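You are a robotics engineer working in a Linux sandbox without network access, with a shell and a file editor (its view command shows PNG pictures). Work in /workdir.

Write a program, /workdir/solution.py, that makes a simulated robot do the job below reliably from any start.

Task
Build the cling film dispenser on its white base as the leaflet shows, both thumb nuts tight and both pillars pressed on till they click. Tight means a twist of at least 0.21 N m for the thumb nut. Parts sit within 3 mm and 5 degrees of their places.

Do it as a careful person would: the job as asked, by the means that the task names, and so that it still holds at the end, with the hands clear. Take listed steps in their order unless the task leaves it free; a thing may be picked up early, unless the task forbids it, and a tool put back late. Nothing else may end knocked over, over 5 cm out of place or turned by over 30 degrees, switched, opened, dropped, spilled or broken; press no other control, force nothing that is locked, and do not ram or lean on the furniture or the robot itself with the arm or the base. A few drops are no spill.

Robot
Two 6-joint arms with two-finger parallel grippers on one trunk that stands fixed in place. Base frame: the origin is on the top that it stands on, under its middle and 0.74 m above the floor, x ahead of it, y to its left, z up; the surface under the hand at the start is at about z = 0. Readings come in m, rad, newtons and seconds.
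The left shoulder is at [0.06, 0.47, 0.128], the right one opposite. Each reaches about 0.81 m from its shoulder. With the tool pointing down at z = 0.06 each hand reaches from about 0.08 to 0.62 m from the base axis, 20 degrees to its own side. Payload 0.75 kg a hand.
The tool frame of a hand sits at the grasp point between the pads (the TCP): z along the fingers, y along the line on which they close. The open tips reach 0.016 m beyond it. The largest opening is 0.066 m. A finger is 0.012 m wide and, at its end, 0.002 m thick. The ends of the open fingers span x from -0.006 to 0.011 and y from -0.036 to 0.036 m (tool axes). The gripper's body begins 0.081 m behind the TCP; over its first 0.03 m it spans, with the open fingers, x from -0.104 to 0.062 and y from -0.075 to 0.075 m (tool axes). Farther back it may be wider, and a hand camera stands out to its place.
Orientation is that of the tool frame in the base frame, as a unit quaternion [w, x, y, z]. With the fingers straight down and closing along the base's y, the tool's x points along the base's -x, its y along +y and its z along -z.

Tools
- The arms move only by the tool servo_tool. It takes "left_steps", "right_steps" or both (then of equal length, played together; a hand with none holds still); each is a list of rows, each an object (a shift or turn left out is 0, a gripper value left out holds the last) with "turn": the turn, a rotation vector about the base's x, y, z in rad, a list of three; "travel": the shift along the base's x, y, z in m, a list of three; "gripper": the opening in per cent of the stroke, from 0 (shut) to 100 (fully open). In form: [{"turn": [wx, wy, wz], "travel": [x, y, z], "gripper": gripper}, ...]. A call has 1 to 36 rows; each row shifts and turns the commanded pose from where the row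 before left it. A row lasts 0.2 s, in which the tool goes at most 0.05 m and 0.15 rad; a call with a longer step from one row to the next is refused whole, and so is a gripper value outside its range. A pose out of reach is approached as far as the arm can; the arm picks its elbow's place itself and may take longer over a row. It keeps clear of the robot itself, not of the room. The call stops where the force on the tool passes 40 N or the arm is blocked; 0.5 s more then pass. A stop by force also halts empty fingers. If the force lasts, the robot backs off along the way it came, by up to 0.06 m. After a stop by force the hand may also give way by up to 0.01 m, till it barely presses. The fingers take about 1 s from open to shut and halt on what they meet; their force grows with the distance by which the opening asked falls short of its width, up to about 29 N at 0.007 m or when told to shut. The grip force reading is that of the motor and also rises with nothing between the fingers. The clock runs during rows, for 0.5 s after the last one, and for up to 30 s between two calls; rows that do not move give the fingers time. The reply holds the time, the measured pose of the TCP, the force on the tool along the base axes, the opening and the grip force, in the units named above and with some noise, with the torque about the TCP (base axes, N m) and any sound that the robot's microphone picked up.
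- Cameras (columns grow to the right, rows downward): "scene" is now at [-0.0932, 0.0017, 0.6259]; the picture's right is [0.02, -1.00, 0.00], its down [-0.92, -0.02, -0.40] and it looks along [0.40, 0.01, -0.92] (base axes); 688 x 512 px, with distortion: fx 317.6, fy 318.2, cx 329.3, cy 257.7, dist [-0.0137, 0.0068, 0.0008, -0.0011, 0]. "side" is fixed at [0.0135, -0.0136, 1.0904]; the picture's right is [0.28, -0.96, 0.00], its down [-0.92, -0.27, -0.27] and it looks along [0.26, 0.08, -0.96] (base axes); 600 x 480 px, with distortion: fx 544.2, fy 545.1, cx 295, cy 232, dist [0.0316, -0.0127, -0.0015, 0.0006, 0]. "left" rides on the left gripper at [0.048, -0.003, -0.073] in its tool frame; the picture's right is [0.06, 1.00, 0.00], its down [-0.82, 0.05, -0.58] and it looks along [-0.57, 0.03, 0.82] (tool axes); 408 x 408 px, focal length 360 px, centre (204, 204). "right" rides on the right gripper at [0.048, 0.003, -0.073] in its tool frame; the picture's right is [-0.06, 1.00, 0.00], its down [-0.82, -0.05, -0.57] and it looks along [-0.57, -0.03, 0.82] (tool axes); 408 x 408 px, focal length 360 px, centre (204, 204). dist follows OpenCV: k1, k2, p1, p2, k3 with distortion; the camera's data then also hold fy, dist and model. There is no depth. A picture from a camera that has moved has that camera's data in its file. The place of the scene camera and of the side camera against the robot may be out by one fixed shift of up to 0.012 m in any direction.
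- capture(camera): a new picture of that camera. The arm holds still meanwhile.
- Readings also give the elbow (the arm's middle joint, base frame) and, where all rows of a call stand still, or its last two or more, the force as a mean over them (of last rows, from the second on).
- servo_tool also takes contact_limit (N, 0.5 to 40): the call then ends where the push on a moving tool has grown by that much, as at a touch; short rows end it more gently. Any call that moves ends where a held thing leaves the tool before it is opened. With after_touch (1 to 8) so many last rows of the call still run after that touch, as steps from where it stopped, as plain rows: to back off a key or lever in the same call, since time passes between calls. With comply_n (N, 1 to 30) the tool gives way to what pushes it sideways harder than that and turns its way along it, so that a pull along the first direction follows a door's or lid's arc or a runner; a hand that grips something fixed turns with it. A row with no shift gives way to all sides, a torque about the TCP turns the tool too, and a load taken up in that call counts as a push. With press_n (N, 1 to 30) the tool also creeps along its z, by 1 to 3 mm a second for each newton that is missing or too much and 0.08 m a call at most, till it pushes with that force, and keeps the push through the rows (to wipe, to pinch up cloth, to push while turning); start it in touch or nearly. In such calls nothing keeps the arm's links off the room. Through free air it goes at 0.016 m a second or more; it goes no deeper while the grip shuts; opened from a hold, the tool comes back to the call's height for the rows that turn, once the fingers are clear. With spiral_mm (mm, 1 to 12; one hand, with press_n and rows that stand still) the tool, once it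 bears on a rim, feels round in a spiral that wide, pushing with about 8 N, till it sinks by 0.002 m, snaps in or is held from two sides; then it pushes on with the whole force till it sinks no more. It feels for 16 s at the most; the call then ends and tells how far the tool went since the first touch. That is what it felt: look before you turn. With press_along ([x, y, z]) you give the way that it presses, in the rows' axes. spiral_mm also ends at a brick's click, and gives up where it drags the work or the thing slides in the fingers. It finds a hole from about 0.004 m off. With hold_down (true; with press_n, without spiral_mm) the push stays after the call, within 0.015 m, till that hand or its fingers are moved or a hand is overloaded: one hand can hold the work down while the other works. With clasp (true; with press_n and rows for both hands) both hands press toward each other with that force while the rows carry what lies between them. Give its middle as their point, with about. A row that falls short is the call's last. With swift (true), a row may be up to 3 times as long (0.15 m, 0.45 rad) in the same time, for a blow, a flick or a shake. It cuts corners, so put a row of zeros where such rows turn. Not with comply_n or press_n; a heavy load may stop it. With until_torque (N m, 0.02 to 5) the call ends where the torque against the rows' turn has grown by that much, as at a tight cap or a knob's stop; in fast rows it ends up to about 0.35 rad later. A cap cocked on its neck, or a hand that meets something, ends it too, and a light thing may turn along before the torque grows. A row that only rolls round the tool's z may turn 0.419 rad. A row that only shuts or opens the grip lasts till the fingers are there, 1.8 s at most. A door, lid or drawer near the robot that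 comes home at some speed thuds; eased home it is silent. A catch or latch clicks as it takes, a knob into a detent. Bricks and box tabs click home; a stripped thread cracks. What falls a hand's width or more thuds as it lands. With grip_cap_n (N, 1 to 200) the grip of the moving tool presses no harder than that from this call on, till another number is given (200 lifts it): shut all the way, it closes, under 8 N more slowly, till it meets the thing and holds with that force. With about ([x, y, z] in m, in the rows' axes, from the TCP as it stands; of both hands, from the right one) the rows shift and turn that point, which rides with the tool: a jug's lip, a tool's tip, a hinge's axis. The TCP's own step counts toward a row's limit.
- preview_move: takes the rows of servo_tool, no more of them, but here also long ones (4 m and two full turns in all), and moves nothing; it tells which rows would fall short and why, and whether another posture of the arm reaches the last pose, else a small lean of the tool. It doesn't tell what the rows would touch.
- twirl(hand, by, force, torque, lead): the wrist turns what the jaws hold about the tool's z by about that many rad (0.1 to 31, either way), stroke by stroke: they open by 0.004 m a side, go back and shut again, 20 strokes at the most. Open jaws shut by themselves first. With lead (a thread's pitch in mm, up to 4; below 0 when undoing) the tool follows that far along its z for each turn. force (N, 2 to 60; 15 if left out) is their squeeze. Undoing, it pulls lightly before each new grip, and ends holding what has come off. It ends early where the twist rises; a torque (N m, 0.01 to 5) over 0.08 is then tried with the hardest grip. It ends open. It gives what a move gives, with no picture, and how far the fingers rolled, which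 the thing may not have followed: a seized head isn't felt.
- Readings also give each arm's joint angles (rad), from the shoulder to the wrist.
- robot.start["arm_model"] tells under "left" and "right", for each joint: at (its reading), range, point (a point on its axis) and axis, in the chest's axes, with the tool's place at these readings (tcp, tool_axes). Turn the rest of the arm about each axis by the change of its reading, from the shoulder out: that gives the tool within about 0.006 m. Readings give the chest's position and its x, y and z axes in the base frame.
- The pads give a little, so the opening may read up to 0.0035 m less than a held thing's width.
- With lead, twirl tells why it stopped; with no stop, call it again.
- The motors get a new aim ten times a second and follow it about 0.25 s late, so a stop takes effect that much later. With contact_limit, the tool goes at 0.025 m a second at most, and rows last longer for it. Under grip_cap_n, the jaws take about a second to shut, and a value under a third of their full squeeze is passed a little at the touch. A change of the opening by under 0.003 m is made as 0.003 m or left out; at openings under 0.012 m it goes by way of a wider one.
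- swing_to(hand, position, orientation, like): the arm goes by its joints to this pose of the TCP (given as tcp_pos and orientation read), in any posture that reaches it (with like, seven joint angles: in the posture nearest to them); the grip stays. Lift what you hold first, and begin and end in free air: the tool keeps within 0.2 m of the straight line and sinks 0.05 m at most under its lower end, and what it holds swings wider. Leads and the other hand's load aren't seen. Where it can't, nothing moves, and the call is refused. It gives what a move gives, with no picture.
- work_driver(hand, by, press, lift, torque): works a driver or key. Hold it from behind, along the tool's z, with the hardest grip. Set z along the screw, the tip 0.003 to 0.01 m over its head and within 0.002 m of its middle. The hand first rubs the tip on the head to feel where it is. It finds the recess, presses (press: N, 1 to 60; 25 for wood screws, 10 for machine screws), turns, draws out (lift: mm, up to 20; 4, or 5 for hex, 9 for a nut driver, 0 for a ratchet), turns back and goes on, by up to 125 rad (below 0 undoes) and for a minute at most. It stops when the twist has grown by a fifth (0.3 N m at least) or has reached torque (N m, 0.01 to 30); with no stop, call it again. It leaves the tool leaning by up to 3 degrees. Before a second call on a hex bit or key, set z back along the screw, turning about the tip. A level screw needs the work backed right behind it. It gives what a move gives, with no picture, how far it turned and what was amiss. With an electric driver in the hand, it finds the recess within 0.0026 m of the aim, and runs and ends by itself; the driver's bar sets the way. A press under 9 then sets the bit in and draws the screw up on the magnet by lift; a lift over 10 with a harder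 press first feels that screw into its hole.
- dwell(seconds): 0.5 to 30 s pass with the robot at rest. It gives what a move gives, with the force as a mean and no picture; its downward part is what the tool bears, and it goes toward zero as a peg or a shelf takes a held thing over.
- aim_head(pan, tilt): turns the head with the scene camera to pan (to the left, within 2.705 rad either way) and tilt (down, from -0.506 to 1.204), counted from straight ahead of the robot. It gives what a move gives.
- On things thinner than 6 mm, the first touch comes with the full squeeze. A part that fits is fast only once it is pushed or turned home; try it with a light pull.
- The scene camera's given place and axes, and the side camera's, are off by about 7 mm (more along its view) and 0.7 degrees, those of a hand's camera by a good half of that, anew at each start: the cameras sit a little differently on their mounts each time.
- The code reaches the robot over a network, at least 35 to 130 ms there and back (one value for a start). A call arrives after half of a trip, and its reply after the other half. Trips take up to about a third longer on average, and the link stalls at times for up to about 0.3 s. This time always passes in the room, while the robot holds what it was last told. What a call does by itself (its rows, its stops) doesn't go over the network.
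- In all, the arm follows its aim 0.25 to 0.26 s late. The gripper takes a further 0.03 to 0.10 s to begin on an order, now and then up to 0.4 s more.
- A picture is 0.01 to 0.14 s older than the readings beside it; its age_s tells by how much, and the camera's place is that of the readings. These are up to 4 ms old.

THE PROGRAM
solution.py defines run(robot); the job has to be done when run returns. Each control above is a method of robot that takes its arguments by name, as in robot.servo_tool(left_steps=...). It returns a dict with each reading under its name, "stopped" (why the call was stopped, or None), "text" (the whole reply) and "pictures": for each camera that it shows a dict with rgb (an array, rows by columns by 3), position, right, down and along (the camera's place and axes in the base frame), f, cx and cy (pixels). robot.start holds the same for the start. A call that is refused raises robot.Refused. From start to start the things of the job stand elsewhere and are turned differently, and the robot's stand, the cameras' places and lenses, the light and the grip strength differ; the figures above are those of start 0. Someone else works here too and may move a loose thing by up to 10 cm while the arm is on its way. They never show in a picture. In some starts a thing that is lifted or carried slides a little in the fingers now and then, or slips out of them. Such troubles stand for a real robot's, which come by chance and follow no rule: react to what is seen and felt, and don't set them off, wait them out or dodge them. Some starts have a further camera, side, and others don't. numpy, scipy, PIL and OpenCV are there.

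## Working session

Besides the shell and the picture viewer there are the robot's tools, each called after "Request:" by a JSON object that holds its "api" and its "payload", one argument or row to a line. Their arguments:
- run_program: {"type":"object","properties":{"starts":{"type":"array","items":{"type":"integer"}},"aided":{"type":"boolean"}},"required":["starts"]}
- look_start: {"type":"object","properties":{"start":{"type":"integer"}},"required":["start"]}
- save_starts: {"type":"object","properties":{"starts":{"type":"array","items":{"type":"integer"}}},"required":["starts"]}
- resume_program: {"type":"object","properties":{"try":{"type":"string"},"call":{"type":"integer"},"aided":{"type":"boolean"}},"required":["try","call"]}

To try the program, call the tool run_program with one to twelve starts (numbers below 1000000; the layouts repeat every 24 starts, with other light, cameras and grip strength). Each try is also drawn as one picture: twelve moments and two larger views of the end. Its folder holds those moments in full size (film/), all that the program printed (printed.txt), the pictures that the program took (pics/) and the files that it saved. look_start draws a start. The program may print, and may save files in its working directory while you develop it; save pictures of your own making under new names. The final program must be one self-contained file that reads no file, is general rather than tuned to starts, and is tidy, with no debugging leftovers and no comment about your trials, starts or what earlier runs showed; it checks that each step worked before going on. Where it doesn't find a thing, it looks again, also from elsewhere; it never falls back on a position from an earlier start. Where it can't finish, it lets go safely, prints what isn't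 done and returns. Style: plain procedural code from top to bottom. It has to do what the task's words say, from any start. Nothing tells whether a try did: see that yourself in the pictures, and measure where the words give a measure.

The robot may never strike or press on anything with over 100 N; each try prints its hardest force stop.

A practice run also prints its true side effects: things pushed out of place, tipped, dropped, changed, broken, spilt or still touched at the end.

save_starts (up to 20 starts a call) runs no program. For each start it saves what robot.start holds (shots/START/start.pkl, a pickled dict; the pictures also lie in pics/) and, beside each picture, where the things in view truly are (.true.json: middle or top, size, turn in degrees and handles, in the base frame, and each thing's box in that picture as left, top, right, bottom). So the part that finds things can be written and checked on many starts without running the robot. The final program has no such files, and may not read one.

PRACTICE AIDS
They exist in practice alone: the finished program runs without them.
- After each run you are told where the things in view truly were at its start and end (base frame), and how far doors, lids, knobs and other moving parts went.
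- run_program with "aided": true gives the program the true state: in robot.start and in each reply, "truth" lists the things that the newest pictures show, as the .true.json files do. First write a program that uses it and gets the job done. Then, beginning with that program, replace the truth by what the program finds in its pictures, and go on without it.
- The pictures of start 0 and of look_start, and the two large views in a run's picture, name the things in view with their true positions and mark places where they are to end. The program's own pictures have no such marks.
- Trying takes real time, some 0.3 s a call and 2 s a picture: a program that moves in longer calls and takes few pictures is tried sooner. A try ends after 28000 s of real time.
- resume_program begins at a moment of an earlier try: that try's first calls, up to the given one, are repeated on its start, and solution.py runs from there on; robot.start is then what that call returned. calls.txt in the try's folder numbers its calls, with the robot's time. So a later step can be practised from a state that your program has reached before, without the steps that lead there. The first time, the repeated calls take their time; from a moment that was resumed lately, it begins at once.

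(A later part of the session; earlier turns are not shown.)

```bash
cd /workdir && cat solution.py | sed -n 521,960p
```

```text
def pointing(position, yaw=0.0, lean=(0, 0, 0)):
    """The tool pointing down with its camera looking toward yaw, then leaned by a rotation vector."""
    return pose(position, rot(lean) @ rot((0, 0, yaw)) @ np.diag([-1.0, 1.0, -1.0]))


# ---------------------------------------------------------------- motion

def aim_for(arm, q, way):
    """The pose to command so that the soft joints get to q, each moving the given way (-1, 0 or 1)."""
    load = chain(arm, q)[2]
    return nudged(chain(arm, q - SAG * load + way * (FRICTION + LOAD_FRICTION * np.abs(load)))[0], arm['trim'])


def play(arm, aims, opening=None, **options):
    """Commands these poses, one row each; false if the arm was stopped or the rows were refused."""
    robot, poses = arm['robot'], [arm['aim']]
    for aim in aims:
        last, step = poses[-1], gap(aim, poses[-1])
        parts = int(max(norm(step[:3]) / 0.045, norm(step[3:]) / 0.14)) + 1
        poses += [nudged(last, step * (part + 1) / parts) for part in range(parts)]
    rows = [{'travel': list(step[:3]), 'turn': list(step[3:])} for step in map(gap, poses[1:], poses)]
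    if opening is not None:
        rows[0]['gripper'] = float(np.clip(100 * opening / FULL_OPENING, 0, 100))
    for first in range(0, len(rows), 36):
        try:
            reply = read(arm, robot.servo_tool(**{arm['side'] + '_steps': rows[first:first + 36]}, **options))
        except robot.Refused:
            print('REFUSED', traceback.format_exc())  # DEV
            return False
        if reply['stopped'] or 'out of reach' in reply['text']:
            print('STOPPED', reply['stopped'])  # DEV
            # The robot has put its command back to where the arm is.
            arm['trim'] = np.zeros(6)
            arm['aim'] = aim_for(arm, arm['q'], 0)
            return False
        arm['aim'] = poses[min(first + 36, len(rows))]
    return True


def follow(arm, path, opening=None, learn=0.6, wait=False):
    """Runs along a path of joint angles, then slackens the joints so that they stay put."""
    steps = np.diff([arm['q'], *path], axis=0)
    ways = np.sign(steps) * (np.abs(steps) > 2e-4)
    aims = [aim_for(arm, q, way) for q, way in zip(path, ways)]
    done = play(arm, aims[:wait] * 2 + aims + aims[-1:] + [aim_for(arm, path[-1], 0)], opening)
    LOG.append(('follow', arm['side'], path[-1] - steps.sum(0), path[-1], arm['q'], ways[-1], arm['trim'].copy(), learn, len(steps)))  # DEV
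    if done:
        short = chain(arm, arm['q'])[1] @ ((path[-1] - arm['q']) * np.abs(ways[-1]))
        arm['trim'] += learn * np.clip(short, -0.015, 0.015)
    return done


def line(arm, q, goal, speed, end=None):
    """Joint angles along a straight line from q to the goal, with a soft start and stop; None if out of reach."""
    end = solve(arm, goal, q) if end is None else end
    if end is None:
        return None
    start, path = tool(arm, q), []
    step = gap(goal, start)
    rows = int(max(norm(step[:3]) / (0.2 * speed), np.abs(end - q).max() / 0.12) * 1.4) + 2
    ramp = 1 - np.cos(np.pi * np.arange(1, rows + 1) / (rows + 0.6))
    for share in ramp / ramp[-1]:
        between = q + share * (end - q)
        T = nudged(start, step * share)
        if np.abs(end - q).max() > 0.8:
            T[:3, :3] = tool(arm, between)[:3, :3]
        exact = solve(arm, T, between)
        path.append(between if exact is None else exact)
    return path


def move(arm, goal, speed=0.08, opening=None, learn=0.5):
    path = line(arm, arm['q'], goal, speed)
    return path is not None and follow(arm, path, opening, learn)


def aloft(arm, T, tucked=False):
    """The pose at cruising height, drawn into easy reach; tucked, also away from the leaflet and the pole."""
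    T = raised(T, max(0.0, CRUISE - T[2, 3]))
    if tucked:
        T[0, 3] = np.clip(T[0, 3], 0.2, 0.39)
    wrist = wrist_offset(arm, T)
    T[:2, 3] -= wrist[:2] * max(0.0, 1 - np.sqrt(EASY_REACH ** 2 - wrist[2] ** 2) / norm(wrist[:2]))
    return T


def travel(arm, goal, opening=None):
    """Goes up, across at cruising height, and down to the goal."""
    here, q, path = tool(arm), arm['q'], []
    step = gap(goal, here)
    if norm(step[:2]) < 0.035 and norm(step[3:]) < 0.25:
        return move(arm, goal, opening=opening)
    legs = [aloft(arm, here), aloft(arm, here, True), aloft(arm, goal, True), aloft(arm, goal), goal]
    for number, leg in enumerate(legs):
        if number == 4 or np.abs(gap(leg, tool(arm, q))).max() > 0.012:
            part = line(arm, q, leg, 0.18, solve(arm, leg) if number == 2 else None)
            if part is None:
                return False
            path, q = path + part, part[-1]
    return follow(arm, path, opening)


def settle(arm, goal, side=0.5 * MM, height=1.5 * MM, angle=0.6 * DEG, point=(0, 0, 0), tries=10):
    """Pulses single joints till a point of the tool is that near its goal."""
    tolerance, urge = np.array([side, side, height, angle, angle, angle]), np.zeros(6)
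    for attempt in range(tries + 1):
        miss = gap(goal @ pose(point), tool(arm) @ pose(point)) / tolerance
        if max(norm(miss[:2]), abs(miss[2]), norm(miss[3:])) < 1 + attempt / tries:
            LOG.append(('settle', arm['side'], attempt, miss * tolerance))  # DEV
            return True
        J = jacobian(arm, point) / tolerance[:, None]
        scatter = np.linalg.norm(J, axis=0) * np.array([0.6, 1.5, 2.5, 2.5, 2.5, 2.5]) * 1e-3
        options = []
        for used in np.array(list(np.ndindex(*[2] * 6)))[1:]:
            A = J * used
            step = np.linalg.solve(A.T @ A + 400 * np.eye(6), A.T @ miss)
            options.append((norm(miss - J @ step) ** 2 + 0.5 * norm(scatter * used) ** 2, tuple(step)))
        step, before = np.array(min(options)[1]), arm['q']
        pulse = aim_for(arm, before + step, np.sign(step) * (1 + urge))
        if not play(arm, [pulse, pulse, aim_for(arm, before + step, 0)]):
            return False
        short = (before + step - arm['q']) * np.abs(np.sign(step))
        stuck = np.abs(arm['q'] - before) < 0.3 * np.abs(step)
        urge = np.clip(urge + 0.3 * short * np.sign(step) / FRICTION + 0.1 * stuck, -0.6, 1.0)
        arm['trim'] += 0.3 * chain(arm, arm['q'])[1] @ np.clip(short, -0.02, 0.02)
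    LOG.append(('settle', arm['side'], 99, miss * tolerance))  # DEV
    return False


def set_fingers(arm, opening):
    return play(arm, [arm['aim']] * 3, opening)


def rest_pose(arm):
    return pointing((0.3, arm['points'][1][1], 0.25))


def park(arm):
    return travel(arm, rest_pose(arm))


def swing_aside(arm):
    """Goes by the joints to the rest pose; this also makes the commanded pose known."""
    robot, goal = arm['robot'], rest_pose(arm)
    x, y, z, w = Rotation.from_matrix(goal[:3, :3]).as_quat()
    try:
        read(arm, robot.swing_to(hand=arm['side'], position=list(goal[:3, 3]), orientation=[w, x, y, z]))
    except robot.Refused:
        return False
    arm['aim'] = goal
    return True


# ---------------------------------------------------------------- finding things with the scene camera

BASE_TOP = 10 * MM
COUNTS = {'ring': 1, 'bracket': 2, 'pillar': 2, 'nut': 2, 'rod': 2, 'film': 1, 'roller': 2}
REST_HEIGHT = {'ring': 14, 'bracket': 0, 'pillar': 0, 'nut': 0, 'rod': 26, 'film': 37, 'roller': 26}
REST_YAWS = {'bracket': range(0, 360, 12), 'pillar': [0], 'nut': [0], 'rod': range(0, 180, 5)}
GLANCES = ((0, 0), (0.35, 0), (-0.35, 0), (0, -0.2))
TABLE_SPOTS = [(x, y) for x in np.arange(0.02, 0.6, 0.08) for y in np.arange(-0.56, 0.57, 0.08)]


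def solids(things):
    return [piece for thing in things for piece in moved(SHAPES[thing['kind']], thing['T'])]


def white_balance(view, base):
    """The factors that make the base's face a neutral grey of 200."""
    face = np.array(block(np.linspace(-0.11, 0.11, 15), np.linspace(-0.15, 0.15, 21), [0]))
    pixels = project(view, apply(base, face))
    pixels = pixels[in_sight(view, pixels)]
    return 200 / np.percentile(sample(view['rgb'], pixels[None])[0], 70, axis=0)


def find_base(picture):
    """The base's pose, and the scene camera's error and white balance as the base shows them; or None."""
    stated = stated_pose(picture)
    view = make_view(picture, stated)
    red, blue = view['rgb'][..., 0], view['rgb'][..., 2]
    pale = ((red > 0.85 * blue) & (red > 0.6 * np.percentile(red, 98))).astype(np.float32)
    rests = [flat(0, 0, BASE_TOP, yaw * DEG) for yaw in range(-18, 19, 6)]
    score, guess = search(view, SHAPES['base'][:1], rests, pale, pale, [s for s in TABLE_SPOTS if s[0] < 0.4])
    T, share, _ = fit(view, SHAPES['base'], guess, [0.02, 0.02, 0.015, 0.015, 0.015, 0.1], span=10)
    if score < 0.6 or share < 0.6:
        return None
    base = flat(*T[:2, 3], BASE_TOP, yaw_of(T))
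    return base, inv(stated) @ base @ inv(T) @ stated, white_balance(view, T)


def find_leaflet(view, base):
    pale = colour_mask(view['rgb'], 'pale').astype(np.float32) * (1 - silhouette(view, moved(SHAPES['base'], base)))
    guesses = [flat(base[0, 3] + 0.16, base[1, 3] + y) for y in np.arange(-0.24, 0.2, 0.03)]
    fits = [fit(view, SHAPES['leaflet'], guess, [0.02, 0.03, 1e-3, 1e-3, 0.02, 0.1], span=14) for guess in guesses]
    return max(fits, key=lambda entry: entry[1])[0]


def over_base(cell, T):
    x, y, _ = np.abs(apply(inv(cell['base']), T[:3, 3]))
    return x < 0.1235 and y < 0.164


def at_height(T, eye, height):
    """T slid along the line of sight to that height."""
    ray = T[:3, 3] - eye
    return pose(T[:3, 3] + ray * (height - T[2, 3]) / ray[2], T[:3, :3])


def find_things(cell, view, kind):
    """The things of a kind that lie loose and aren't noted yet; places that twice proved empty don't count."""
    shape, found, count = SHAPES[kind], [], missing(cell, kind)
    known = cell['things'] + [a for a in cell['misses'] if a['kind'] == kind
                              and sum(norm(gap(a['T'], b['T'])[:2]) < 0.012 for b in cell['misses']) > 1]
    colour = shape[0]['colour']
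    mask = np.float32(colour_mask(view['rgb'], colour) & (view['hidden'] == 0))
    rests = [flat(0, 0, REST_HEIGHT[kind] * MM, yaw * DEG) for yaw in REST_YAWS.get(kind, range(0, 180, 10))]
    while len(found) < count:
        alike = [thing for thing in known + found if thing['kind'] != 'base' or colour in LIGHT]
        taken = silhouette(view, solids(alike), grow=1)
        score, guess = search(view, shape, rests, mask * (1 - 0.75 * taken), mask * (1 - taken), TABLE_SPOTS)
        LOG.append(('search', kind, score))  # DEV
        if score < 0.42:
            break
        if guess[2, 3] < BASE_TOP and over_base(cell, guess):
            guess = at_height(guess, view['T'][:3, 3], BASE_TOP)
        T = fit(view, shape, guess, [0.005, 0.005, 1e-4, 1e-3, 1e-3, 0.1], solids(known + found), span=5)[0]
        found.append({'kind': kind, 'T': T, 'doubt': 1 - score, 'eye': view['T'][:3, 3]})
    return found


def scene_picture(cell, glance):
    if glance != cell['glance']:
        cell['robot'].aim_head(pan=cell['head'][0] + glance[0], tilt=cell['head'][1] + glance[1])
        cell['glance'] = glance
    return cell['robot'].capture(camera='scene')['pictures']['scene']


def scene_view(cell, picture):
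    return make_view(picture, stated_pose(picture) @ cell['scene_error'], cell['balance'])


def missing(cell, kind):
    return COUNTS[kind] - sum(thing['kind'] == kind for thing in cell['things'])


def survey(cell, wanted):
    """Notes where the loose things lie; looks from other head angles too till the wanted kinds are all found."""
    cell['things'] = [thing for thing in cell['things'] if thing['kind'] not in COUNTS or thing.get('seen')]
    for glance in GLANCES:
        view = scene_view(cell, scene_picture(cell, glance))
        for kind in COUNTS:
            cell['things'] += find_things(cell, view, kind)
        if not any(missing(cell, kind) for kind in wanted):
            break
    print('survey', ' '.join('%s(%d,%d,%d;%.1f)' % (t['kind'][:3], *(t['T'][:2, 3] * 1000), yaw_of(t['T']) / DEG, t['doubt']) for t in cell['things'] if t['kind'] in COUNTS and not t.get('seen')))  # DEV


# ---------------------------------------------------------------- measuring with the hand cameras

PADS, FASTENED = pose((0, 0, 6 * MM)), ('nut', 'pillar')


def hand_view(arm):
    """A new picture from the hand, placed by the calibrated arm, with the fingers masked."""
    picture = arm['robot'].capture(camera=arm['side'])['pictures'][arm['side']]
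    view = make_view(picture, arm['camera'])
    view['hidden'] = silhouette(view, finger_shape(arm['width']), grow=4)
    view['T'] = tool(arm) @ arm['camera']
    return view


def best_fit(view, shape, guess, sigma, others, span, steps):
    """The best of several fits, each begun a step away from the guess."""
    fits = [fit(view, shape, guess, sigma, others, span, nudged(guess, np.array(step, float))) for step in steps]
    best = max(fits, key=lambda entry: entry[1])
    fit(view, shape, guess, sigma, others, 3, best[0])  # DEV
    return best


def star(reach, turn=0.0):
    steps = [(0, 0), (reach, 0), (-reach, 0), (0, reach), (0, -reach)][:5 if reach else 1]
    return [(x, y, 0, 0, 0, a) for x, y in steps for a in sorted({0.0, turn, -turn})]


def calibrate(arm, base):
    """Finds the arm's errors that bring all its sightings of the base into agreement."""
    def residuals(errors):
        set_errors(arm, errors)
        return np.concatenate([root @ gap(tool(arm, q) @ arm['camera'] @ seen, base) for q, seen, root in arm['sightings']])

    errors = arm['errors']
    for _ in range(4):
        miss = residuals(errors)
        J = np.array([(residuals(errors + 1e-6 * e) - miss) / 1e-6 for e in np.eye(errors.size)]).T
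        misfit = np.sum(miss.reshape(-1, 6) ** 2, axis=1)
        weight = np.repeat(1 / (1 + misfit / (4 * np.median(misfit) + 20)) ** 2, 6)
        errors = errors - np.linalg.solve(J.T @ (J * weight[:, None]) + np.diag(ERROR_SIGMA ** -2),
                                          J.T @ (weight * miss) + errors / ERROR_SIGMA ** 2)
    set_errors(arm, errors)
    return np.sum(residuals(errors).reshape(-1, 6) ** 2, axis=1)


def sight_base(cell, arm, view, others=()):
    """Measures the base in a hand's picture and sharpens that arm's calibration by it."""
    base, known = cell['base'], len(arm['sightings'])
    steps, span = (star(0.015, 0.07), 30) if known < 2 else (star(0.006), 20) if known < 5 else (star(0), 8)
    doubt = np.array([0.02] * 3 + [0.06] * 3) / (1 if known < 5 else 5)
    T, share, information = best_fit(view, SHAPES['base'], base, doubt, others, span, steps)
    SHOW(view, 'base %.2f' % share)  # DEV
    print('  base', arm['side'], '%.2f' % share, gap(T, base)[:3] * 1000, gap(T, base)[3:] / DEG)  # DEV
    if share < 0.7:
        return False
    if not known:
        arm['balance'] = white_balance(view, T)
    noise = np.linalg.inv(4 * information + 100 * np.eye(6)) + np.diag([0.3 * MM] * 3 + [1.5e-3] * 3) ** 2
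    variances, axes = np.linalg.eigh(noise)
    arm['sightings'].append((arm['q'], inv(view['T']) @ T, (axes / np.sqrt(variances)).T))
    arm['misfit'] = calibrate(arm, base)
    view['T'] = tool(arm) @ arm['camera']
    return True


def seat_camera(arm):
    """Finds where the camera sits on the hand from how it sees the fingers."""
    view = make_view(arm['robot'].capture(camera=arm['side'])['pictures'][arm['side']], arm['seat'])
    T, share, _ = best_fit(view, finger_shape(arm['width']), np.eye(4), [3 * MM] * 3 + [6e-3] * 3, (), 30, star(4 * MM))
    SHOW(view, 'fingers %.2f' % share)  # DEV
    if share > 0.7:
        arm['seat'] = pose((-1.1 * MM, 0, 0), rot((0, 2e-3, 0))) @ inv(T) @ arm['seat']
        set_errors(arm, arm['errors'])
    return share > 0.7


def learn_arm(cell, arm):
    """Looks at the base from several sides till the arm's errors are known."""
    sign = np.sign(arm['points'][1][1])
    vantages = [(0.03, 0.09, 0.30, -50, 0), (-0.06, 0.08, 0.22, -130, 8), (0.05, 0.12, 0.20, -80, -8),
                (-0.06, 0.06, 0.21, 0, 10), (0.04, 0.12, 0.21, 50, 0), (-0.07, 0.03, 0.19, -40, -12),
                (0.05, 0.13, 0.18, 5, 12), (-0.05, 0.1, 0.26, -90, 0), (0.0, 0.1, 0.26, 20, 0)]
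    seated = False
    for x, y, distance, yaw, lean in vantages:
        T = pointing((0, 0, 0), sign * yaw * DEG, (0, lean * DEG, 0))
        camera = T @ arm['seat']
        T[:3, 3] = apply(cell['base'], (x, sign * y, 0)) - camera[:3, 2] * distance - camera[:3, 3]
        T[2, 3] = max(T[2, 3], 0.11)
        T[:2, 3] = aloft(arm, T, True)[:2, 3]
        path = line(arm, arm['q'], T, 0.18, solve(arm, T)) if arm['sightings'] else None
        if (follow(arm, path) if path else travel(arm, T, FULL_OPENING)):
            seated = seated or seat_camera(arm)
            if seated and sight_base(cell, arm, hand_view(arm)) and np.sum(arm['misfit'] < 40) >= 7:
                break
    print(arm['side'], 'errors', arm['errors'] * 1000, 'misfit', arm.get('misfit'))  # DEV
    return len(arm['sightings']) >= 5 and park(arm)


def scout(cell, kind):
    """Searches the table with both hand cameras for a thing that the head doesn't see, and notes the clearest find."""
    finds = []
    for arm in cell['arms'].values():
        for x, y, lean in ((0.18, 0.18, 20), (0.22, 0.38, 10), (0.32, 0.42, 10), (0.32, 0.22, 10)):
            if travel(arm, pointing((x, np.sign(arm['points'][1][1]) * y, 0.3), 0, (0, lean * DEG, 0))):
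                view = hand_view(arm)
                finds += find_things(cell, dict(view, rgb=np.float32(view['rgb'] * arm['balance'])), kind)
        park(arm)
    cell['things'] += sorted((thing for thing in finds if thing['doubt'] < 0.4), key=lambda thing: thing['doubt'])[:1]
    print('scouted', ' '.join('%s(%d,%d,%d;%.1f)' % (t['kind'][:3], *(t['T'][:2, 3] * 1000), yaw_of(t['T']) / DEG, t['doubt']) for t in cell['things'] if t['kind'] == kind))  # DEV


def measure(view, kind, guess, sigma, others, steps):
    """The best fit of a thing, its share and its covariance; a nut's ribs are tried in several places."""
    shapes = [moved(SHAPES[kind], flat(0, 0, 0, turn * DEG)) for turn in range(0, 45 if kind == 'nut' else 1, 9)]
    fits = [best_fit(view, shape, guess, sigma, others, 16, steps) for shape in shapes]
    T, share, information = max(fits, key=lambda entry: entry[1])
    fit(view, shapes[int(np.argmax([f[1] for f in fits]))], guess, sigma, others, 3, T)  # DEV
    return T, share, np.linalg.inv(information + np.linalg.inv(sigma))


def around(cell, thing):
    return solids(other for other in cell['things'] if other is not thing)


def locate(cell, arm, thing, along, across):
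    """Measures a resting thing whose place is in doubt by so much; false if it is not there."""
    view, kind, T, others = hand_view(arm), thing['kind'], thing['T'], around(cell, thing)
    axes = np.kron(np.eye(2), flat(0, 0, 0, yaw_of(T))[:3, :3])
    sigma = axes @ np.diag([along, across, 0.35 * MM, 0.007, 0.007, 0.05 if kind == 'nut' else 15 * across]) ** 2 @ axes.T
    steps = [axes @ (x * along, y * across, 0, 0, 0, 0) for x, y, *_ in star(1) + [(2, 0), (-2, 0)]]
    found, share, spread = measure(view, kind, T, sigma, others, steps)
    if share < 0.75 and REST_HEIGHT[kind]:
        # It may have fallen off its holder, or lie askew on it.
        sigma += axes @ np.diag([along, across, 12 * MM, 4 * DEG * (kind == 'ring'), 4 * DEG, 0]) ** 2 @ axes.T
        drops = [gap(at_height(T, thing['eye'], T[2, 3] + drop * MM), T) for drop in (-20, -10, 0, 10)]
        fallen = measure(view, kind, T, sigma, others, [drop + step for drop in drops for step in steps])
        if fallen[1] > share + 0.15:
            found, share, spread = fallen
            print('FALLEN')  # DEV
    SHOW(view, 'locate %s %.2f' % (kind, share))  # DEV
    print('  locate', kind, '%.2f' % share, gap(found, T)[:3] * 1000, gap(found, T)[3:] / DEG, 'sd', np.diag(spread)[:3] ** .5 * 1000)  # DEV
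    if share < 0.55 or np.diag(spread)[:2].max() > (2.5 * MM) ** 2:
        return False
    thing['T'] = found
    return True


def fit_held(cell, arm, view, doubt, steps):
    """The held thing's pose in the tool, and its share; doubt and steps are in the tool's axes, in mm and degrees."""
    thing, here = arm['held'], tool(arm)
    guess = here @ arm['grasp']
    lever = np.kron(np.eye(2), here[:3, :3])
    lever[:3, 3:] = np.cross(here[:3, :3].T, guess[:3, 3] - (here @ PADS)[:3, 3]).T
    lever *= np.repeat((MM, DEG), 3)
    sigma = lever @ np.diag(doubt) ** 2 @ lever.T
    T, share, _ = measure(view, thing['kind'], guess, sigma, around(cell, thing), [lever @ step for step in steps])
    g = np.linalg.solve(lever, gap(T, guess)); print('   fit_held', thing['kind'], doubt[0], '%.2f' % share, g[:3], g[3:], 'w %.1f' % (arm['width'] * 1000))  # DEV
    SHOW(view, 'held %s %s %.2f' % (thing['kind'], doubt[0], share))  # DEV
    return inv(here) @ T, share


def note_grasp(cell, arm):
    """Measures how a thing that has just been gripped lies in the fingers."""
    steps = [(0, y, 0, 0, 0, 0) for y in (0, 0.8, -0.8)]
    grasp, share = fit_held(cell, arm, hand_view(arm), (0.7, 0.6, 0.7, 0.7, 0.7, 1.0), steps)
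    if share > 0.5:
        arm['grasp'] = grasp


def check_grasp(cell, arm, view):
    """Measures the held thing again, since it may have slid or swung between the pads; false if it can't be made out."""
    slides = ((0, 0, 0), (5, 0, 0), (-5, 0, 0), (0, 6, 0), (0, 0, 7), (0, 0, -7), (0, 6, 7), (0, 6, -7))
    swings = [(0, z, turn) for z in (-3, 4) for turn in (-36, -25, -14, 14, 25, 36)]
    grasp, share = fit_held(cell, arm, view, (0.4, 0.25, 0.4, 0.25, 0.4, 0.3), [np.zeros(6)])
    for pitch, starts, margin in ((5, slides, 0.04), (20, swings, 0.2)):
        steps = [(x, 0, z, 0, turn, 0) for x, z, turn in starts]
        slid, slid_share = fit_held(cell, arm, view, (pitch * 0.2 + 3, 0.4, pitch * 0.2 + 3, 0.5, pitch, 0.5), steps)
        if slid_share > share + margin + 0.08 * (norm(gap(slid, grasp)[:3]) < 2 * MM):
            grasp, share = slid, slid_share
            print('SLID', len(CALLS))  # DEV
        if share > 0.6:
            break
    if share > 0.45:
```

```bash
cd /workdir && cat solution.py | sed -n 961,1500p
```

```text
        arm['grasp'] = grasp
    arm['held']['T'] = tool(arm) @ arm['grasp']
    return share > 0.45


def in_place(kind, T, seat):
    """Whether a thing is in its seat; a stud or peg holds a fastened thing upright, so its height counts most."""
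    miss, leeway = gap(T, seat), 2 if kind in FASTENED else 1
    return abs(miss[2]) < 4 * MM and norm(miss[:2]) < leeway * 2.2 * MM and norm(miss[3:]) < leeway * 2.5 * DEG


def seated(cell, arm, thing, seat):
    """Looks at a thing that has been let go, from two heights if need be; true if it is in its seat.

    A fastened thing that can't be made out counts as seated, since its click or its twist has been felt."""
    sigma = np.diag([2 * MM, 2 * MM, 3 * MM, 2 * DEG, 2 * DEG, 2 * DEG]) ** 2
    steps = star(3 * MM) + [(0, 0, 7 * MM, *(seat[:3, 1] * tilt * DEG)) for tilt in (-5, 0, 5)] + [(0, 0, 13 * MM, 0, 0, 0)]
    thing['seen'] = False
    for distance in (0.0, 0.05):
        if distance:
            move(arm, nudged(tool(arm), np.r_[-distance * tool(arm)[:3, 2] + (0, 0, 0.01), np.zeros(3)]))
        view = hand_view(arm)
        T, share, spread = measure(view, thing['kind'], seat, sigma, around(cell, thing), steps)
        level, level_share, _ = measure(view, thing['kind'], seat, sigma * np.diag([1, 1, 0.01, 0.02, 0.02, 1]),
                                        around(cell, thing), star(0))
        print('  level %.2f loose %.2f' % (level_share, share), gap(T, seat)[:3] * 1000)  # DEV
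        if level_share > share - 0.08:
            T, share = level, level_share
        SHOW(view, 'seated %s %.2f' % (thing['kind'], share))  # DEV
        print('  seated', thing['kind'], '%.2f' % share, gap(T, seat)[:3] * 1000, gap(T, seat)[3:] / DEG, 'sd', np.diag(spread) ** .5 * 1000)  # DEV
        if share > 0.5:
            thing['T'], thing['seen'] = T, True
            if in_place(thing['kind'], T, seat):
                return True
    return thing['kind'] in FASTENED and not thing['seen']


# ---------------------------------------------------------------- choosing grips

LYING = ('rod', 'roller', 'film')
THICKNESS = {'bracket': 6, 'nut': 29, 'pillar': 20, 'ring': 26, 'rod': 13, 'roller': 24, 'film': 60}
# Where the pads may meet each thing (mm) and at what cost; the dear ones are for a thing that lies on the bare table.
PAD_POINTS = {'bracket': {(0, 0, 66): 0}, 'nut': {(0, 0, 15): 0}, 'pillar': {(0, 0, 30): 0},
              'ring': {(-64, 0, 5): 0, (64, 0, 5): 3, (-64, 0, 12): 20, (64, 0, 12): 23},
              'rod': {(0, 0, 0): 0, (-25, 0, 0): 3, (0, 0, 5): 20}, 'roller': {(0, 0, 0): 0}, 'film': {(0, 0, -2): 0}}
# The leans of the hand (degrees) that leave each thing in the camera's view.
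LEANS = {'bracket': (0, -10, 10, -20, 20, -28, 28), 'nut': (0, -12, 12, -24, 24), 'pillar': (0, -12, 12, -24, 24),
         'ring': (-8, 8, -16, 16, -24, 24), 'rod': (0, -10, -20, -28), 'roller': (0, -10, -20, -28), 'film': (0, -10, -20, -28)}
POLE_DISTANCE = 0.11


def grips(kind):
    """Ways to hold a thing: the tool's pose in the thing's frame, and the cost of that hold."""
    return [(pointing(np.array(point) * MM, yaw, (0, lean * DEG, 0)) @ inv(PADS), cost)
            for point, cost in PAD_POINTS[kind].items()
            for yaw in ((0, np.pi) if kind == 'bracket' else (0,)) for lean in LEANS[kind]]


def symmetries(kind):
    """Turns that leave a thing looking the same."""
    if kind in LYING:
        return [flat(0, 0, 0, yaw) @ pose(axes=rot((roll * DEG, 0, 0))) for yaw in (0, np.pi) for roll in (0, -10, 10, -20, 20)]
    return [flat(0, 0, 0, yaw * DEG) for yaw in range(0, 360, {'bracket': 360, 'ring': 180}.get(kind, 15))]


def upright(thing):
    """The thing's pose with any turn about a lying thing's own axis taken out."""
    T = thing['T']
    if thing['kind'] in LYING:
        return flat(*T[:3, 3], yaw_of(T)) @ pose(axes=rot((0, -np.arcsin(T[2, 0]), 0)))
    return T


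def hand_points(opening):
    """Points on the fingers, the camera and the gripper's body, in the tool's frame."""
    points = []
    for finger in finger_shape(opening):
        tip, root = finger['points'][:4], finger['points'][[6, 7, 4, 5]]
        points += [tip + share * (root - tip) for share in np.linspace(0, 1, 13)]
        points += [(tip + share * (root - tip)).mean(0)[None] for share in np.linspace(0, 1, 13)]
    points.append(np.array(block(np.linspace(-104, 62, 15), np.linspace(-75, 75, 13), (-78, -125))) * MM)
    points.append(np.array(block((30, 48, 66), (-22, -7, 7, 22), (-58,))) * MM)
    points.append(np.array(block((-24, 0, 24), np.linspace(-opening / MM / 2 - 28, opening / MM / 2 + 28, 9), (-60,))) * MM)
    return np.vstack(points)


def clearance(points, obstacles):
    least = 3 * points[:, 2].min()
    low, high = points.min(0) - 0.02, points.max(0) + 0.02
    for piece in obstacles:
        if piece['planes'] is not None and (piece['points'].max(0) > low).all() and (piece['points'].min(0) < high).all():
            least = min(least, (points @ piece['planes'][:, :3].T + piece['planes'][:, 3]).max(1).min())
    return least


def awkwardness(arm, T, points, obstacles):
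    """How bad a pose is for the tool that comes down on it; infinite if it won't do."""
    wrist = wrist_offset(arm, raised(T, 0.035))
    stretch, links = norm(wrist), arm['points'][1][:2] + np.linspace(0, 1, 20)[:, None] * wrist[:2]
    q = solve(arm, T) if stretch < 0.592 and np.linalg.norm(links, axis=1).min() > POLE_DISTANCE else None
    if q is None or abs(q[5]) > 2.85:
        return np.inf
    room = min(clearance(apply(stage, points), obstacles) for stage in (T, raised(T, 0.02), raised(T, 0.06), backed(T, 0.04)))
    if room < 0.5 * MM:
        return np.inf
    tilt = np.arccos(min(1.0, -T[2, 2]))
    column = np.linalg.norm(apply(T, points)[:, :2] - links[0], axis=1).min()
    return ((tilt / 0.3) ** 2 + (max(0.0, stretch - 0.55) / 0.02) ** 2 + 0.15 * q[5] ** 2
            + 6 * max(0.0, 1 - room / 0.012) ** 2 + (max(0.0, 0.12 - column) / 0.018) ** 2
            + 1.5 * sum(norm(gap(T, failed) / (1, 1, 1, 10, 10, 10)) < 0.015 for failed in arm['shunned']))


def open_for(kind, spare):
    return min(FULL_OPENING, (THICKNESS[kind] + 2 * spare) * MM)


def best_turn(arm, kind, T, grip, spare, obstacles):
    """The best of a thing's equal poses for this grip, and its cost."""
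    points = hand_points(open_for(kind, spare))
    options = [(awkwardness(arm, T @ turn @ grip, points, obstacles), T @ turn) for turn in symmetries(kind)]
    return min(options, key=lambda entry: entry[0])


def plan_carry(cell, arm, thing, goal):
    """The easiest way for this arm to take a thing to the goal."""
    kind, obstacles = thing['kind'], around(cell, thing) + SHAPES['keep clear']
    plan = {'cost': np.inf}
    for grip, cost in grips(kind):
        putting, end = best_turn(arm, kind, goal, grip, 2.5, obstacles)
        if cost + putting < plan['cost']:
            taking, start = best_turn(arm, kind, upright(thing), grip, 6, obstacles)
            if cost + putting + taking < plan['cost']:
                plan = {'cost': cost + putting + taking, 'arm': arm, 'thing': thing, 'grip': grip,
                        'start': start, 'end': end, 'relay': False}
    return plan


def is_free(cell, thing, T):
    """Whether the thing has room to stand there."""
    points = np.vstack([piece['points'] for piece in SHAPES[thing['kind']]])
    low, high = points.min(0), points.max(0)
    footprint = block(np.linspace(low[0], high[0], 12), np.linspace(low[1], high[1], 8), (9 * MM, 15 * MM))
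    return clearance(apply(T, footprint), around(cell, thing)) > 5 * MM


def relay_spots(cell, kind):
    """Places on the base that both arms reach, the handiest first."""
    middle = -cell['base'][1, 3]
    if kind == 'bracket':
        spots = [(x, np.clip(middle, -0.09, 0.035)) for x in (0.02, -0.01)]
    else:
        spots = [(-0.1, np.clip(middle, -0.035, 0.035) if abs(middle) < 0.07 else np.sign(middle) * 0.105)]
        spots += [(x, np.clip(middle, -0.035, 0.035)) for x in (-0.1, -0.05, 0.0)]
    return [cell['base'] @ flat(*spot) for spot in spots]


def choose(cell, kind, seat):
    """The next carry: into the seat, or to a relay spot if no one arm does that well; None if there is none."""
    loose = [thing for thing in cell['things'] if thing['kind'] == kind and not thing.get('built')]
    begun = [thing for thing in loose if thing.get('seen') or over_base(cell, thing['T'])]

    def best(goals):
        plans = [plan_carry(cell, arm, thing, goal) for thing in begun or loose
                 for goal in goals(thing)[:1] for arm in cell['arms'].values()]
        return min(plans, key=lambda plan: plan['cost'] + 4 * plan.get('thing', {}).get('doubt', 0), default={'cost': np.inf})

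    plan = best(lambda thing: [seat])
    if (plan['cost'] == np.inf or (plan['cost'] > 9 and not begun)) and kind in ('bracket', 'nut', 'pillar'):
        relay = best(lambda thing: [spot for spot in relay_spots(cell, kind) if is_free(cell, thing, spot)])
        if relay['cost'] + 5 < plan['cost']:
            plan = dict(relay, relay=True)
    return plan if plan['cost'] < np.inf else None


# ---------------------------------------------------------------- taking and putting

# Heights over the seat, in mm: where a thing first touches, how far it is fed, and under which it counts as down.
DESCENT = {'bracket': (21.2, -3, 2), 'nut': (15.2, 8.5, 11), 'pillar': (13.7, -3, 5), 'ring': (13, -3, 2),
           'rod': (17.5, -3, 8), 'roller': (28, -3, 8), 'film': (10, -3, 2), 'relay': (0, -3, 2)}


def holding(arm):
    return arm['held'] is not None and -5.5 < arm['width'] / MM - THICKNESS[arm['held']['kind']] < 3


def rise(arm, height):
    """Goes up that far, or as far as the arm reaches; an empty hand backs off along its fingers."""
    for share in (1, 0.8, 0.6, 0.4):
        goal = raised(tool(arm), share * height) if arm['held'] else backed(tool(arm), share * height)
        if norm(wrist_offset(arm, goal)) < 0.598:
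            return move(arm, goal, 0.05)
    return False


def let_go(arm, spare=2.5):
    """Slackens the arm and opens the fingers a little."""
    thing, here = arm['held'], tool(arm)
    play(arm, [aim_for(arm, arm['q'], 0)] * 2)
    set_fingers(arm, open_for(thing['kind'], spare))
    thing['T'], arm['held'] = here @ arm['grasp'], None


def withdraw(arm):
    rise(arm, 0.06)
    set_fingers(arm, FULL_OPENING)


def hover(arm, T):
    """Brings the open hand over this pose, or as near to there as it reaches."""
    above = backed(T, 0.05)
    wrist = wrist_offset(arm, above)
    above[:2, 3] -= 1.2 * wrist[:2] * max(0.0, 1 - 0.59 / norm(wrist))
    return travel(arm, above, FULL_OPENING)


def approach(cell, arm, thing, grip):
    """Measures the thing from right above its grip; a lying thing is first seen from nearer its end."""
    along = across = 8 * MM
    if thing['kind'] in LYING:
        if not hover(arm, upright(thing) @ pointing((0.03, 0, 0.05))) or not locate(cell, arm, thing, along, across):
            return False
        along, across = 0.5 * MM, 3 * MM
    for _ in range(3):
        before = thing['T'] @ grip
        if not hover(arm, before) or not locate(cell, arm, thing, along, across):
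            return False
        if norm(gap(thing['T'] @ grip, before)[:3]) < 4 * MM:
            break
        along, across = min(along, 3 * MM), 3 * MM
    return True


def take(cell, arm, thing, grip):
    """Finds the thing under the hand, grips it and lifts it; false if it isn't held then."""
    if not approach(cell, arm, thing, grip):
        cell['misses'].append(dict(thing))
        return False
    kind, goal = thing['kind'], thing['T'] @ grip
    if apply(goal, hand_points(open_for(kind, 6)))[:, 2].min() < -1 * MM:
        thing['seen'] = True
        return False
    top = max(piece['points'][:, 2].max() for piece in solids([thing]))
    if not set_fingers(arm, open_for(kind, 6)) or not move(arm, backed(goal, min(0.035, top + 0.021 - goal[2, 3]))):
        return False
    settle(arm, backed(goal, tool(arm)[2, 3] - goal[2, 3]), (0.7 if kind == 'film' else 1.2) * MM, 5 * MM, 1.2 * DEG, tries=4)
    if not move(arm, goal, 0.035, learn=0.3) or not settle(arm, goal, 0.8 * MM, 1.5 * MM, 1.0 * DEG):
        return False
    set_fingers(arm, (THICKNESS[kind] - 4.5) * MM if kind == 'film' else 0)
    slip = gap(inv(tool(arm)) @ goal @ PADS, PADS) * (1, 0, 1, 0, 1, 0)
    arm['held'], arm['grasp'] = thing, nudged(PADS, slip) @ inv(grip @ PADS)
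    print('  gripped', kind, 'w %.1f' % (arm['width'] * 1000), gap(tool(arm), goal)[:3] * 1000, gap(tool(arm), goal)[3:] / DEG)  # DEV
    if not holding(arm):
        let_go(arm, 6)
        return False
    note_grasp(cell, arm)
    return rise(arm, 0.045) and holding(arm)


def lower(arm, goal, start, end):
    """Feeds the held thing down in short stages, between two heights over its goal; gives the height where it rests."""
    for height in np.linspace(start, end, int((start - end) / (6 * MM)) + 2)[1:]:
        moved_on = move(arm, raised(goal, height), 0.016, learn=0)
        above = tool(arm)[2, 3] - goal[2, 3]
        print('   lower %.1f' % (height * 1000), gap(tool(arm), goal)[:3] * 1000, gap(tool(arm), goal)[3:] / DEG)  # DEV
        if not moved_on or above > height + 4 * MM:
            break
    return above


def line_up(cell, arm, seat, height, first_grasp):
    """Brings the held thing over its seat and measures both; false if it is lost, out of reach or has swung far."""
    for _ in range(3):
        before = seat @ inv(arm['grasp'])
        if norm(gap(arm['grasp'], first_grasp)[3:]) > 17 * DEG or not travel(arm, raised(before, height)) or not holding(arm):
            return False
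        view = hand_view(arm)
        check_grasp(cell, arm, view)
        sight_base(cell, arm, view, solids(other for other in cell['things'] if other['kind'] != 'base'))
        if norm(gap(seat @ inv(arm['grasp']), before) / (1, 1, 2, 10, 10, 10)) < 3 * MM:
            break
    return True


def put(cell, arm, seat, descent):
    """Lowers the held thing into its seat, lifting it and aiming anew where it catches; true once it is down."""
    entry, depth, slack = np.array(descent) * MM
    kind, first_grasp, arm['clicked'] = arm['held']['kind'], arm['grasp'], False
    for attempt in range(6):
        if not line_up(cell, arm, seat, entry + 10 * MM, first_grasp):
            return False
        offset = 1.1 * MM * (attempt > 1) * (kind != 'film') * rot((0, 0, attempt * np.pi / 2))[:, 0]
        goal = pose(offset) @ seat @ inv(arm['grasp'])
        settle(arm, raised(goal, entry + 4 * MM), height=2 * MM, point=arm['grasp'][:3, 3])
        down = lower(arm, goal, entry + 4 * MM, depth) < slack
        if kind == 'pillar' and arm['clicked']:
            return True
        if down and holding(arm):
            made_out = check_grasp(cell, arm, hand_view(arm))
            miss = gap(tool(arm) @ arm['grasp'], seat)
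            print('  at bottom', made_out, miss[:3] * 1000, miss[3:] / DEG)  # DEV
            centred = kind not in LYING or abs(miss[:3] @ seat[:3, 0]) < 1.3 * MM
            if (made_out and centred or attempt > 1) and miss[2] < slack + 2 * MM and norm(miss[3:5]) < 3.5 * DEG:
                return True
        move(arm, raised(goal, entry + 10 * MM), 0.03)
    return False


def put_back(arm, origin):
    """Frees a hand: what it still holds is set down with the tool at the pose where it was gripped."""
    if holding(arm):
        travel(arm, raised(origin, 0.045))
        settle(arm, raised(origin, 0.035), 1 * MM, 3 * MM, 1 * DEG, tries=4)
        lower(arm, origin, 0.035, -3 * MM)
    let_go(arm)


# ---------------------------------------------------------------- fastening

FINGERTIP, SPIGOT_GRIP, SPIGOT_OPENING = np.array([4.5, 0, 16]) * MM, 47.5 * MM, 26 * MM
NUT_GRIP, NUT_OPENING, STROKE, FULL_TWIST, LEAST_TWIST = 27.5 * MM, 35 * MM, 0.55, 0.42, 0.3


def press(cell, arm, pillar, seat):
    """Holds a pillar by its spigot, fingertips at its shoulder, and pushes ever harder; true once it has clicked."""
    grip = pointing((0, 0, SPIGOT_GRIP)) @ pose(-FINGERTIP)
    goal = best_turn(arm, 'pillar', seat, grip, 3, around(cell, pillar))[1] @ grip
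    if not travel(arm, raised(goal, 0.025), SPIGOT_OPENING):
        return False
    settle(arm, raised(goal, 0.02), 1.0 * MM, 5 * MM, 1.0 * DEG, tries=4)
    if not move(arm, goal, 0.035, learn=0.3):
        return False
    settle(arm, goal, 0.7 * MM, 1.2 * MM, 1.0 * DEG, FINGERTIP)
    set_fingers(arm, 0)
    start = tool(arm)  # DEV
    print('  spigot w %.1f' % (arm['width'] * 1000), gap(start, goal)[:3] * 1000)  # DEV
    arm['clicked'], q, bend = False, arm['q'], -jacobian(arm, FINGERTIP)[2] / STIFFNESS
    for force in range(4, 35, 3):
        if arm['clicked'] or not 4 * MM < arm['width'] < 10 * MM:
            break
        if not play(arm, [aim_for(arm, q + force * bend, np.clip(force * bend / FRICTION, -1, 1))] * 3):
            break
        print('   press', gap(tool(arm), start)[:3] * 1000, arm['reply'][arm['side'] + '_wrist_force'], force)  # DEV
    play(arm, [aim_for(arm, arm['q'], 0)] * 2)
    set_fingers(arm, SPIGOT_OPENING)
    return arm['clicked']


def roll_wrist(arm, q, start, end, **options):
    """Turns the last joint alone, from one angle to another."""
    way = np.eye(6)[5] * np.sign(end - start)
    angles = np.linspace(start, end, int(abs(end - start) / 0.13) + 2)[1:]
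    return play(arm, [aim_for(arm, np.r_[q[:5], angle], way) for angle in angles], **options)


def load_nut(arm, q, last):
    """Turns on in small steps, as far as the stroke goes; true once the wrist has felt the full twist."""
    angle, twists, step = arm['q'][5], [], 0.03 * arm['hand']
    while (last - angle) / step > -4:
        roll_wrist(arm, q, angle, angle + step)
        angle += step
        twists.append(arm['reply'][arm['side'] + '_moment'][2])
        print('   load %.3f' % (angle - arm['q'][5]), arm['reply'][arm['side'] + '_moment'], arm['width'])  # DEV
        if twists[-1] > FULL_TWIST or sum(twist > LEAST_TWIST for twist in twists) > 6:
            return True
    return False


def tighten(arm, seat):
    """Screws the nut in this seat down stroke by stroke; true once it is tight."""
    middle = pointing(seat[:3, 3] + (0, 0, NUT_GRIP), yaw_of(seat) - np.sign(arm['points'][1][1]) * np.pi / 2)
    q = solve(arm, middle)
    if q is None or not travel(arm, raised(middle, 0.03), NUT_OPENING + 6 * MM):
        return False
    settle(arm, raised(middle, 0.025), 1.0 * MM, 5 * MM, 1.0 * DEG, tries=4)
    if not move(arm, middle, 0.035, learn=0.3):
        return False
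    first, last = q[5] - STROKE * arm['hand'], q[5] + STROKE * arm['hand']
    for stroke in range(50):
        path = [np.r_[arm['q'][:5], angle] for angle in np.linspace(arm['q'][5], first, 9)]
        follow(arm, path, NUT_OPENING, wait=True)
        settle(arm, tool(arm, np.r_[q[:5], arm['q'][5]]), 0.8 * MM, 2 * MM, 1.0 * DEG, tries=4)
        set_fingers(arm, 0)
        if abs(arm['width'] / MM + 1 - THICKNESS['nut']) > 4:
            break
        here = arm['q']
        free = roll_wrist(arm, here, here[5], last, until_torque=0.12)
        print('   stroke', stroke, free, gap(tool(arm), middle)[:3] * 1000, '%.3f' % (last - arm['q'][5]), arm['reply'][arm['side'] + '_moment'], arm['width'])  # DEV
        if (not free or arm['reply'][arm['side'] + '_moment'][2] > 0.15) and load_nut(arm, here, last):
            play(arm, [aim_for(arm, arm['q'], 0)] * 2)
            set_fingers(arm, NUT_OPENING)
            move(arm, middle, learn=0)
            return True
    set_fingers(arm, NUT_OPENING)
    return False


# ---------------------------------------------------------------- the job

def job_steps():
    """The leaflet's steps in their order: name, kind of part, and its seat on the base."""
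    def seat(x, y, z=0.0, yaw=0):
        return flat(x * MM, y * MM, z * MM, yaw * DEG)

    sides, ends = (('left', 1), ('right', -1)), (('far', 1), ('near', -1))
    steps = [(name + ' side bracket', 'bracket', seat(STUD[0], s * (WALL_Y + 3), 0, 90 - 90 * s)) for name, s in sides]
    steps += [(name + ' thumb nut', 'nut', seat(STUD[0], s * STUD[1], 6)) for name, s in sides]
    steps += [(name + ' pillar', 'pillar', seat(PEG[0], s * PEG[1])) for name, s in sides]
    steps += [('cup ring', 'ring', seat(PEG[0], 0, 45, 90))]
    for kind in ('roller', 'rod'):
        steps += [(name + ' ' + kind, kind, seat(STUD[0] + s * SLOTS[kind], 0, 67, 90)) for name, s in ends]
    return steps + [('film roll', 'film', seat(STUD[0], 0, 103.3, 90))]


def set_up(cell):
    """Moves the hands out of the view, finds the base and the things, and calibrates both arms."""
    if not all(swing_aside(arm) for arm in cell['arms'].values()):
        return False
    for glance in GLANCES:
        picture = scene_picture(cell, glance)
        found = find_base(picture)
        if found:
            break
    else:
        return False
    cell['base'], cell['scene_error'], cell['balance'] = found
    leaflet = find_leaflet(scene_view(cell, picture), cell['base'])
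    cell['things'] = [{'kind': 'robot', 'T': np.eye(4)}, {'kind': 'base', 'T': cell['base']}, {'kind': 'leaflet', 'T': leaflet}]
    survey(cell, COUNTS)
    return all(learn_arm(cell, arm) for arm in cell['arms'].values())


def carry(cell, plan):
    """Takes the thing to the plan's end and lets it go there; false if that failed."""
    arm, thing = plan['arm'], plan['thing']
    thing['T'], thing['seen'] = plan['start'], False
    print('carry', arm['side'], thing['kind'], 'cost %.1f' % plan['cost'], 'relay' * plan['relay'], 'lean', (plan['grip'][0, 2] / DEG).round(), 'q', solve(arm, thing['T'] @ plan['grip']), solve(arm, plan['end'] @ plan['grip']), len(CALLS))  # DEV
    taken = take(cell, arm, thing, plan['grip'])
    origin = thing['T'] @ plan['grip']
    if taken and put(cell, arm, plan['end'], DESCENT['relay' if plan['relay'] else thing['kind']]):
        let_go(arm)
        thing['T'], thing['seen'] = plan['end'], True
        return True
    print('CARRY FAILED', 'taken' * taken, 'holding' * holding(arm), len(CALLS))  # DEV
    arm['shunned'].append(plan['end' if taken else 'start'] @ plan['grip'])
    if arm['held']:
        put_back(arm, origin)
    return False


def fasten(cell, carrier, thing, seat):
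    """Tightens a nut or presses a pillar home, with the arm of that side; true once it is fast and down."""
    arm, is_nut = cell['arms']['left' if (inv(cell['base']) @ seat)[1, 3] > 0 else 'right'], thing['kind'] == 'nut'
    if arm is not carrier:
        park(carrier)
    for _ in range(3):
        fast = tighten(arm, seat) if is_nut else press(cell, arm, thing, seat)
        withdraw(arm)
        down = seated(cell, arm, thing, seat)
        thing['threaded'] = is_nut and (fast or (thing['seen'] and thing['T'][2, 3] < seat[2, 3] + 5 * MM))
        if (fast and down) or not thing['threaded']:
            break
    park(arm)
    return fast and down


def build(cell, kind, seat):
    """Gets one part into its seat, fastens it and checks it; tries again where that fails."""
    for _ in range(8):
        survey(cell, [kind])
        plan = choose(cell, kind, seat)
        if plan is None and missing(cell, kind):
            scout(cell, kind)
            plan = choose(cell, kind, seat)
        if plan is None:
            print('NO PLAN')  # DEV
            cell['misses'] = []
            continue
        arm, thing = plan['arm'], plan['thing']
        done = carry(cell, plan) and not plan['relay']
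        withdraw(arm)
        if done and (kind == 'nut' or (kind == 'pillar' and not arm['clicked'])):
            done = fasten(cell, arm, thing, seat)
        else:
            done = done and seated(cell, arm, thing, plan['end'])
            park(arm)
        if done:
            thing.update(T=seat, seen=True, built=True)
            return True
        print('NOT BUILT', 'relay' * plan['relay'], len(CALLS))  # DEV
        if thing.get('threaded'):
            break
    return False


def run(robot):
    robot = Spy(robot)  # DEV
    np.set_printoptions(linewidth=200, suppress=True, precision=2)  # DEV
    cell = {'robot': robot, 'arms': {side: make_arm(robot, side) for side in ('left', 'right')},
            'head': robot.start['head pan, tilt'], 'glance': GLANCES[0], 'misses': []}
    steps = job_steps()
    ready = set_up(cell)
    while ready and steps and build(cell, steps[0][1], cell['base'] @ steps[0][2]):
        print('Done:', steps.pop(0)[0])
    print('Not done: ' + ', '.join(step[0] for step in steps) if steps else 'The dispenser is built.')
    return cell  # DEV


job = run  # DEV
def run(robot):  # DEV
    cell = None  # DEV
    try: cell = job(robot)  # DEV
    except Exception: print(traceback.format_exc())  # DEV
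    dump(cell)  # DEV
```

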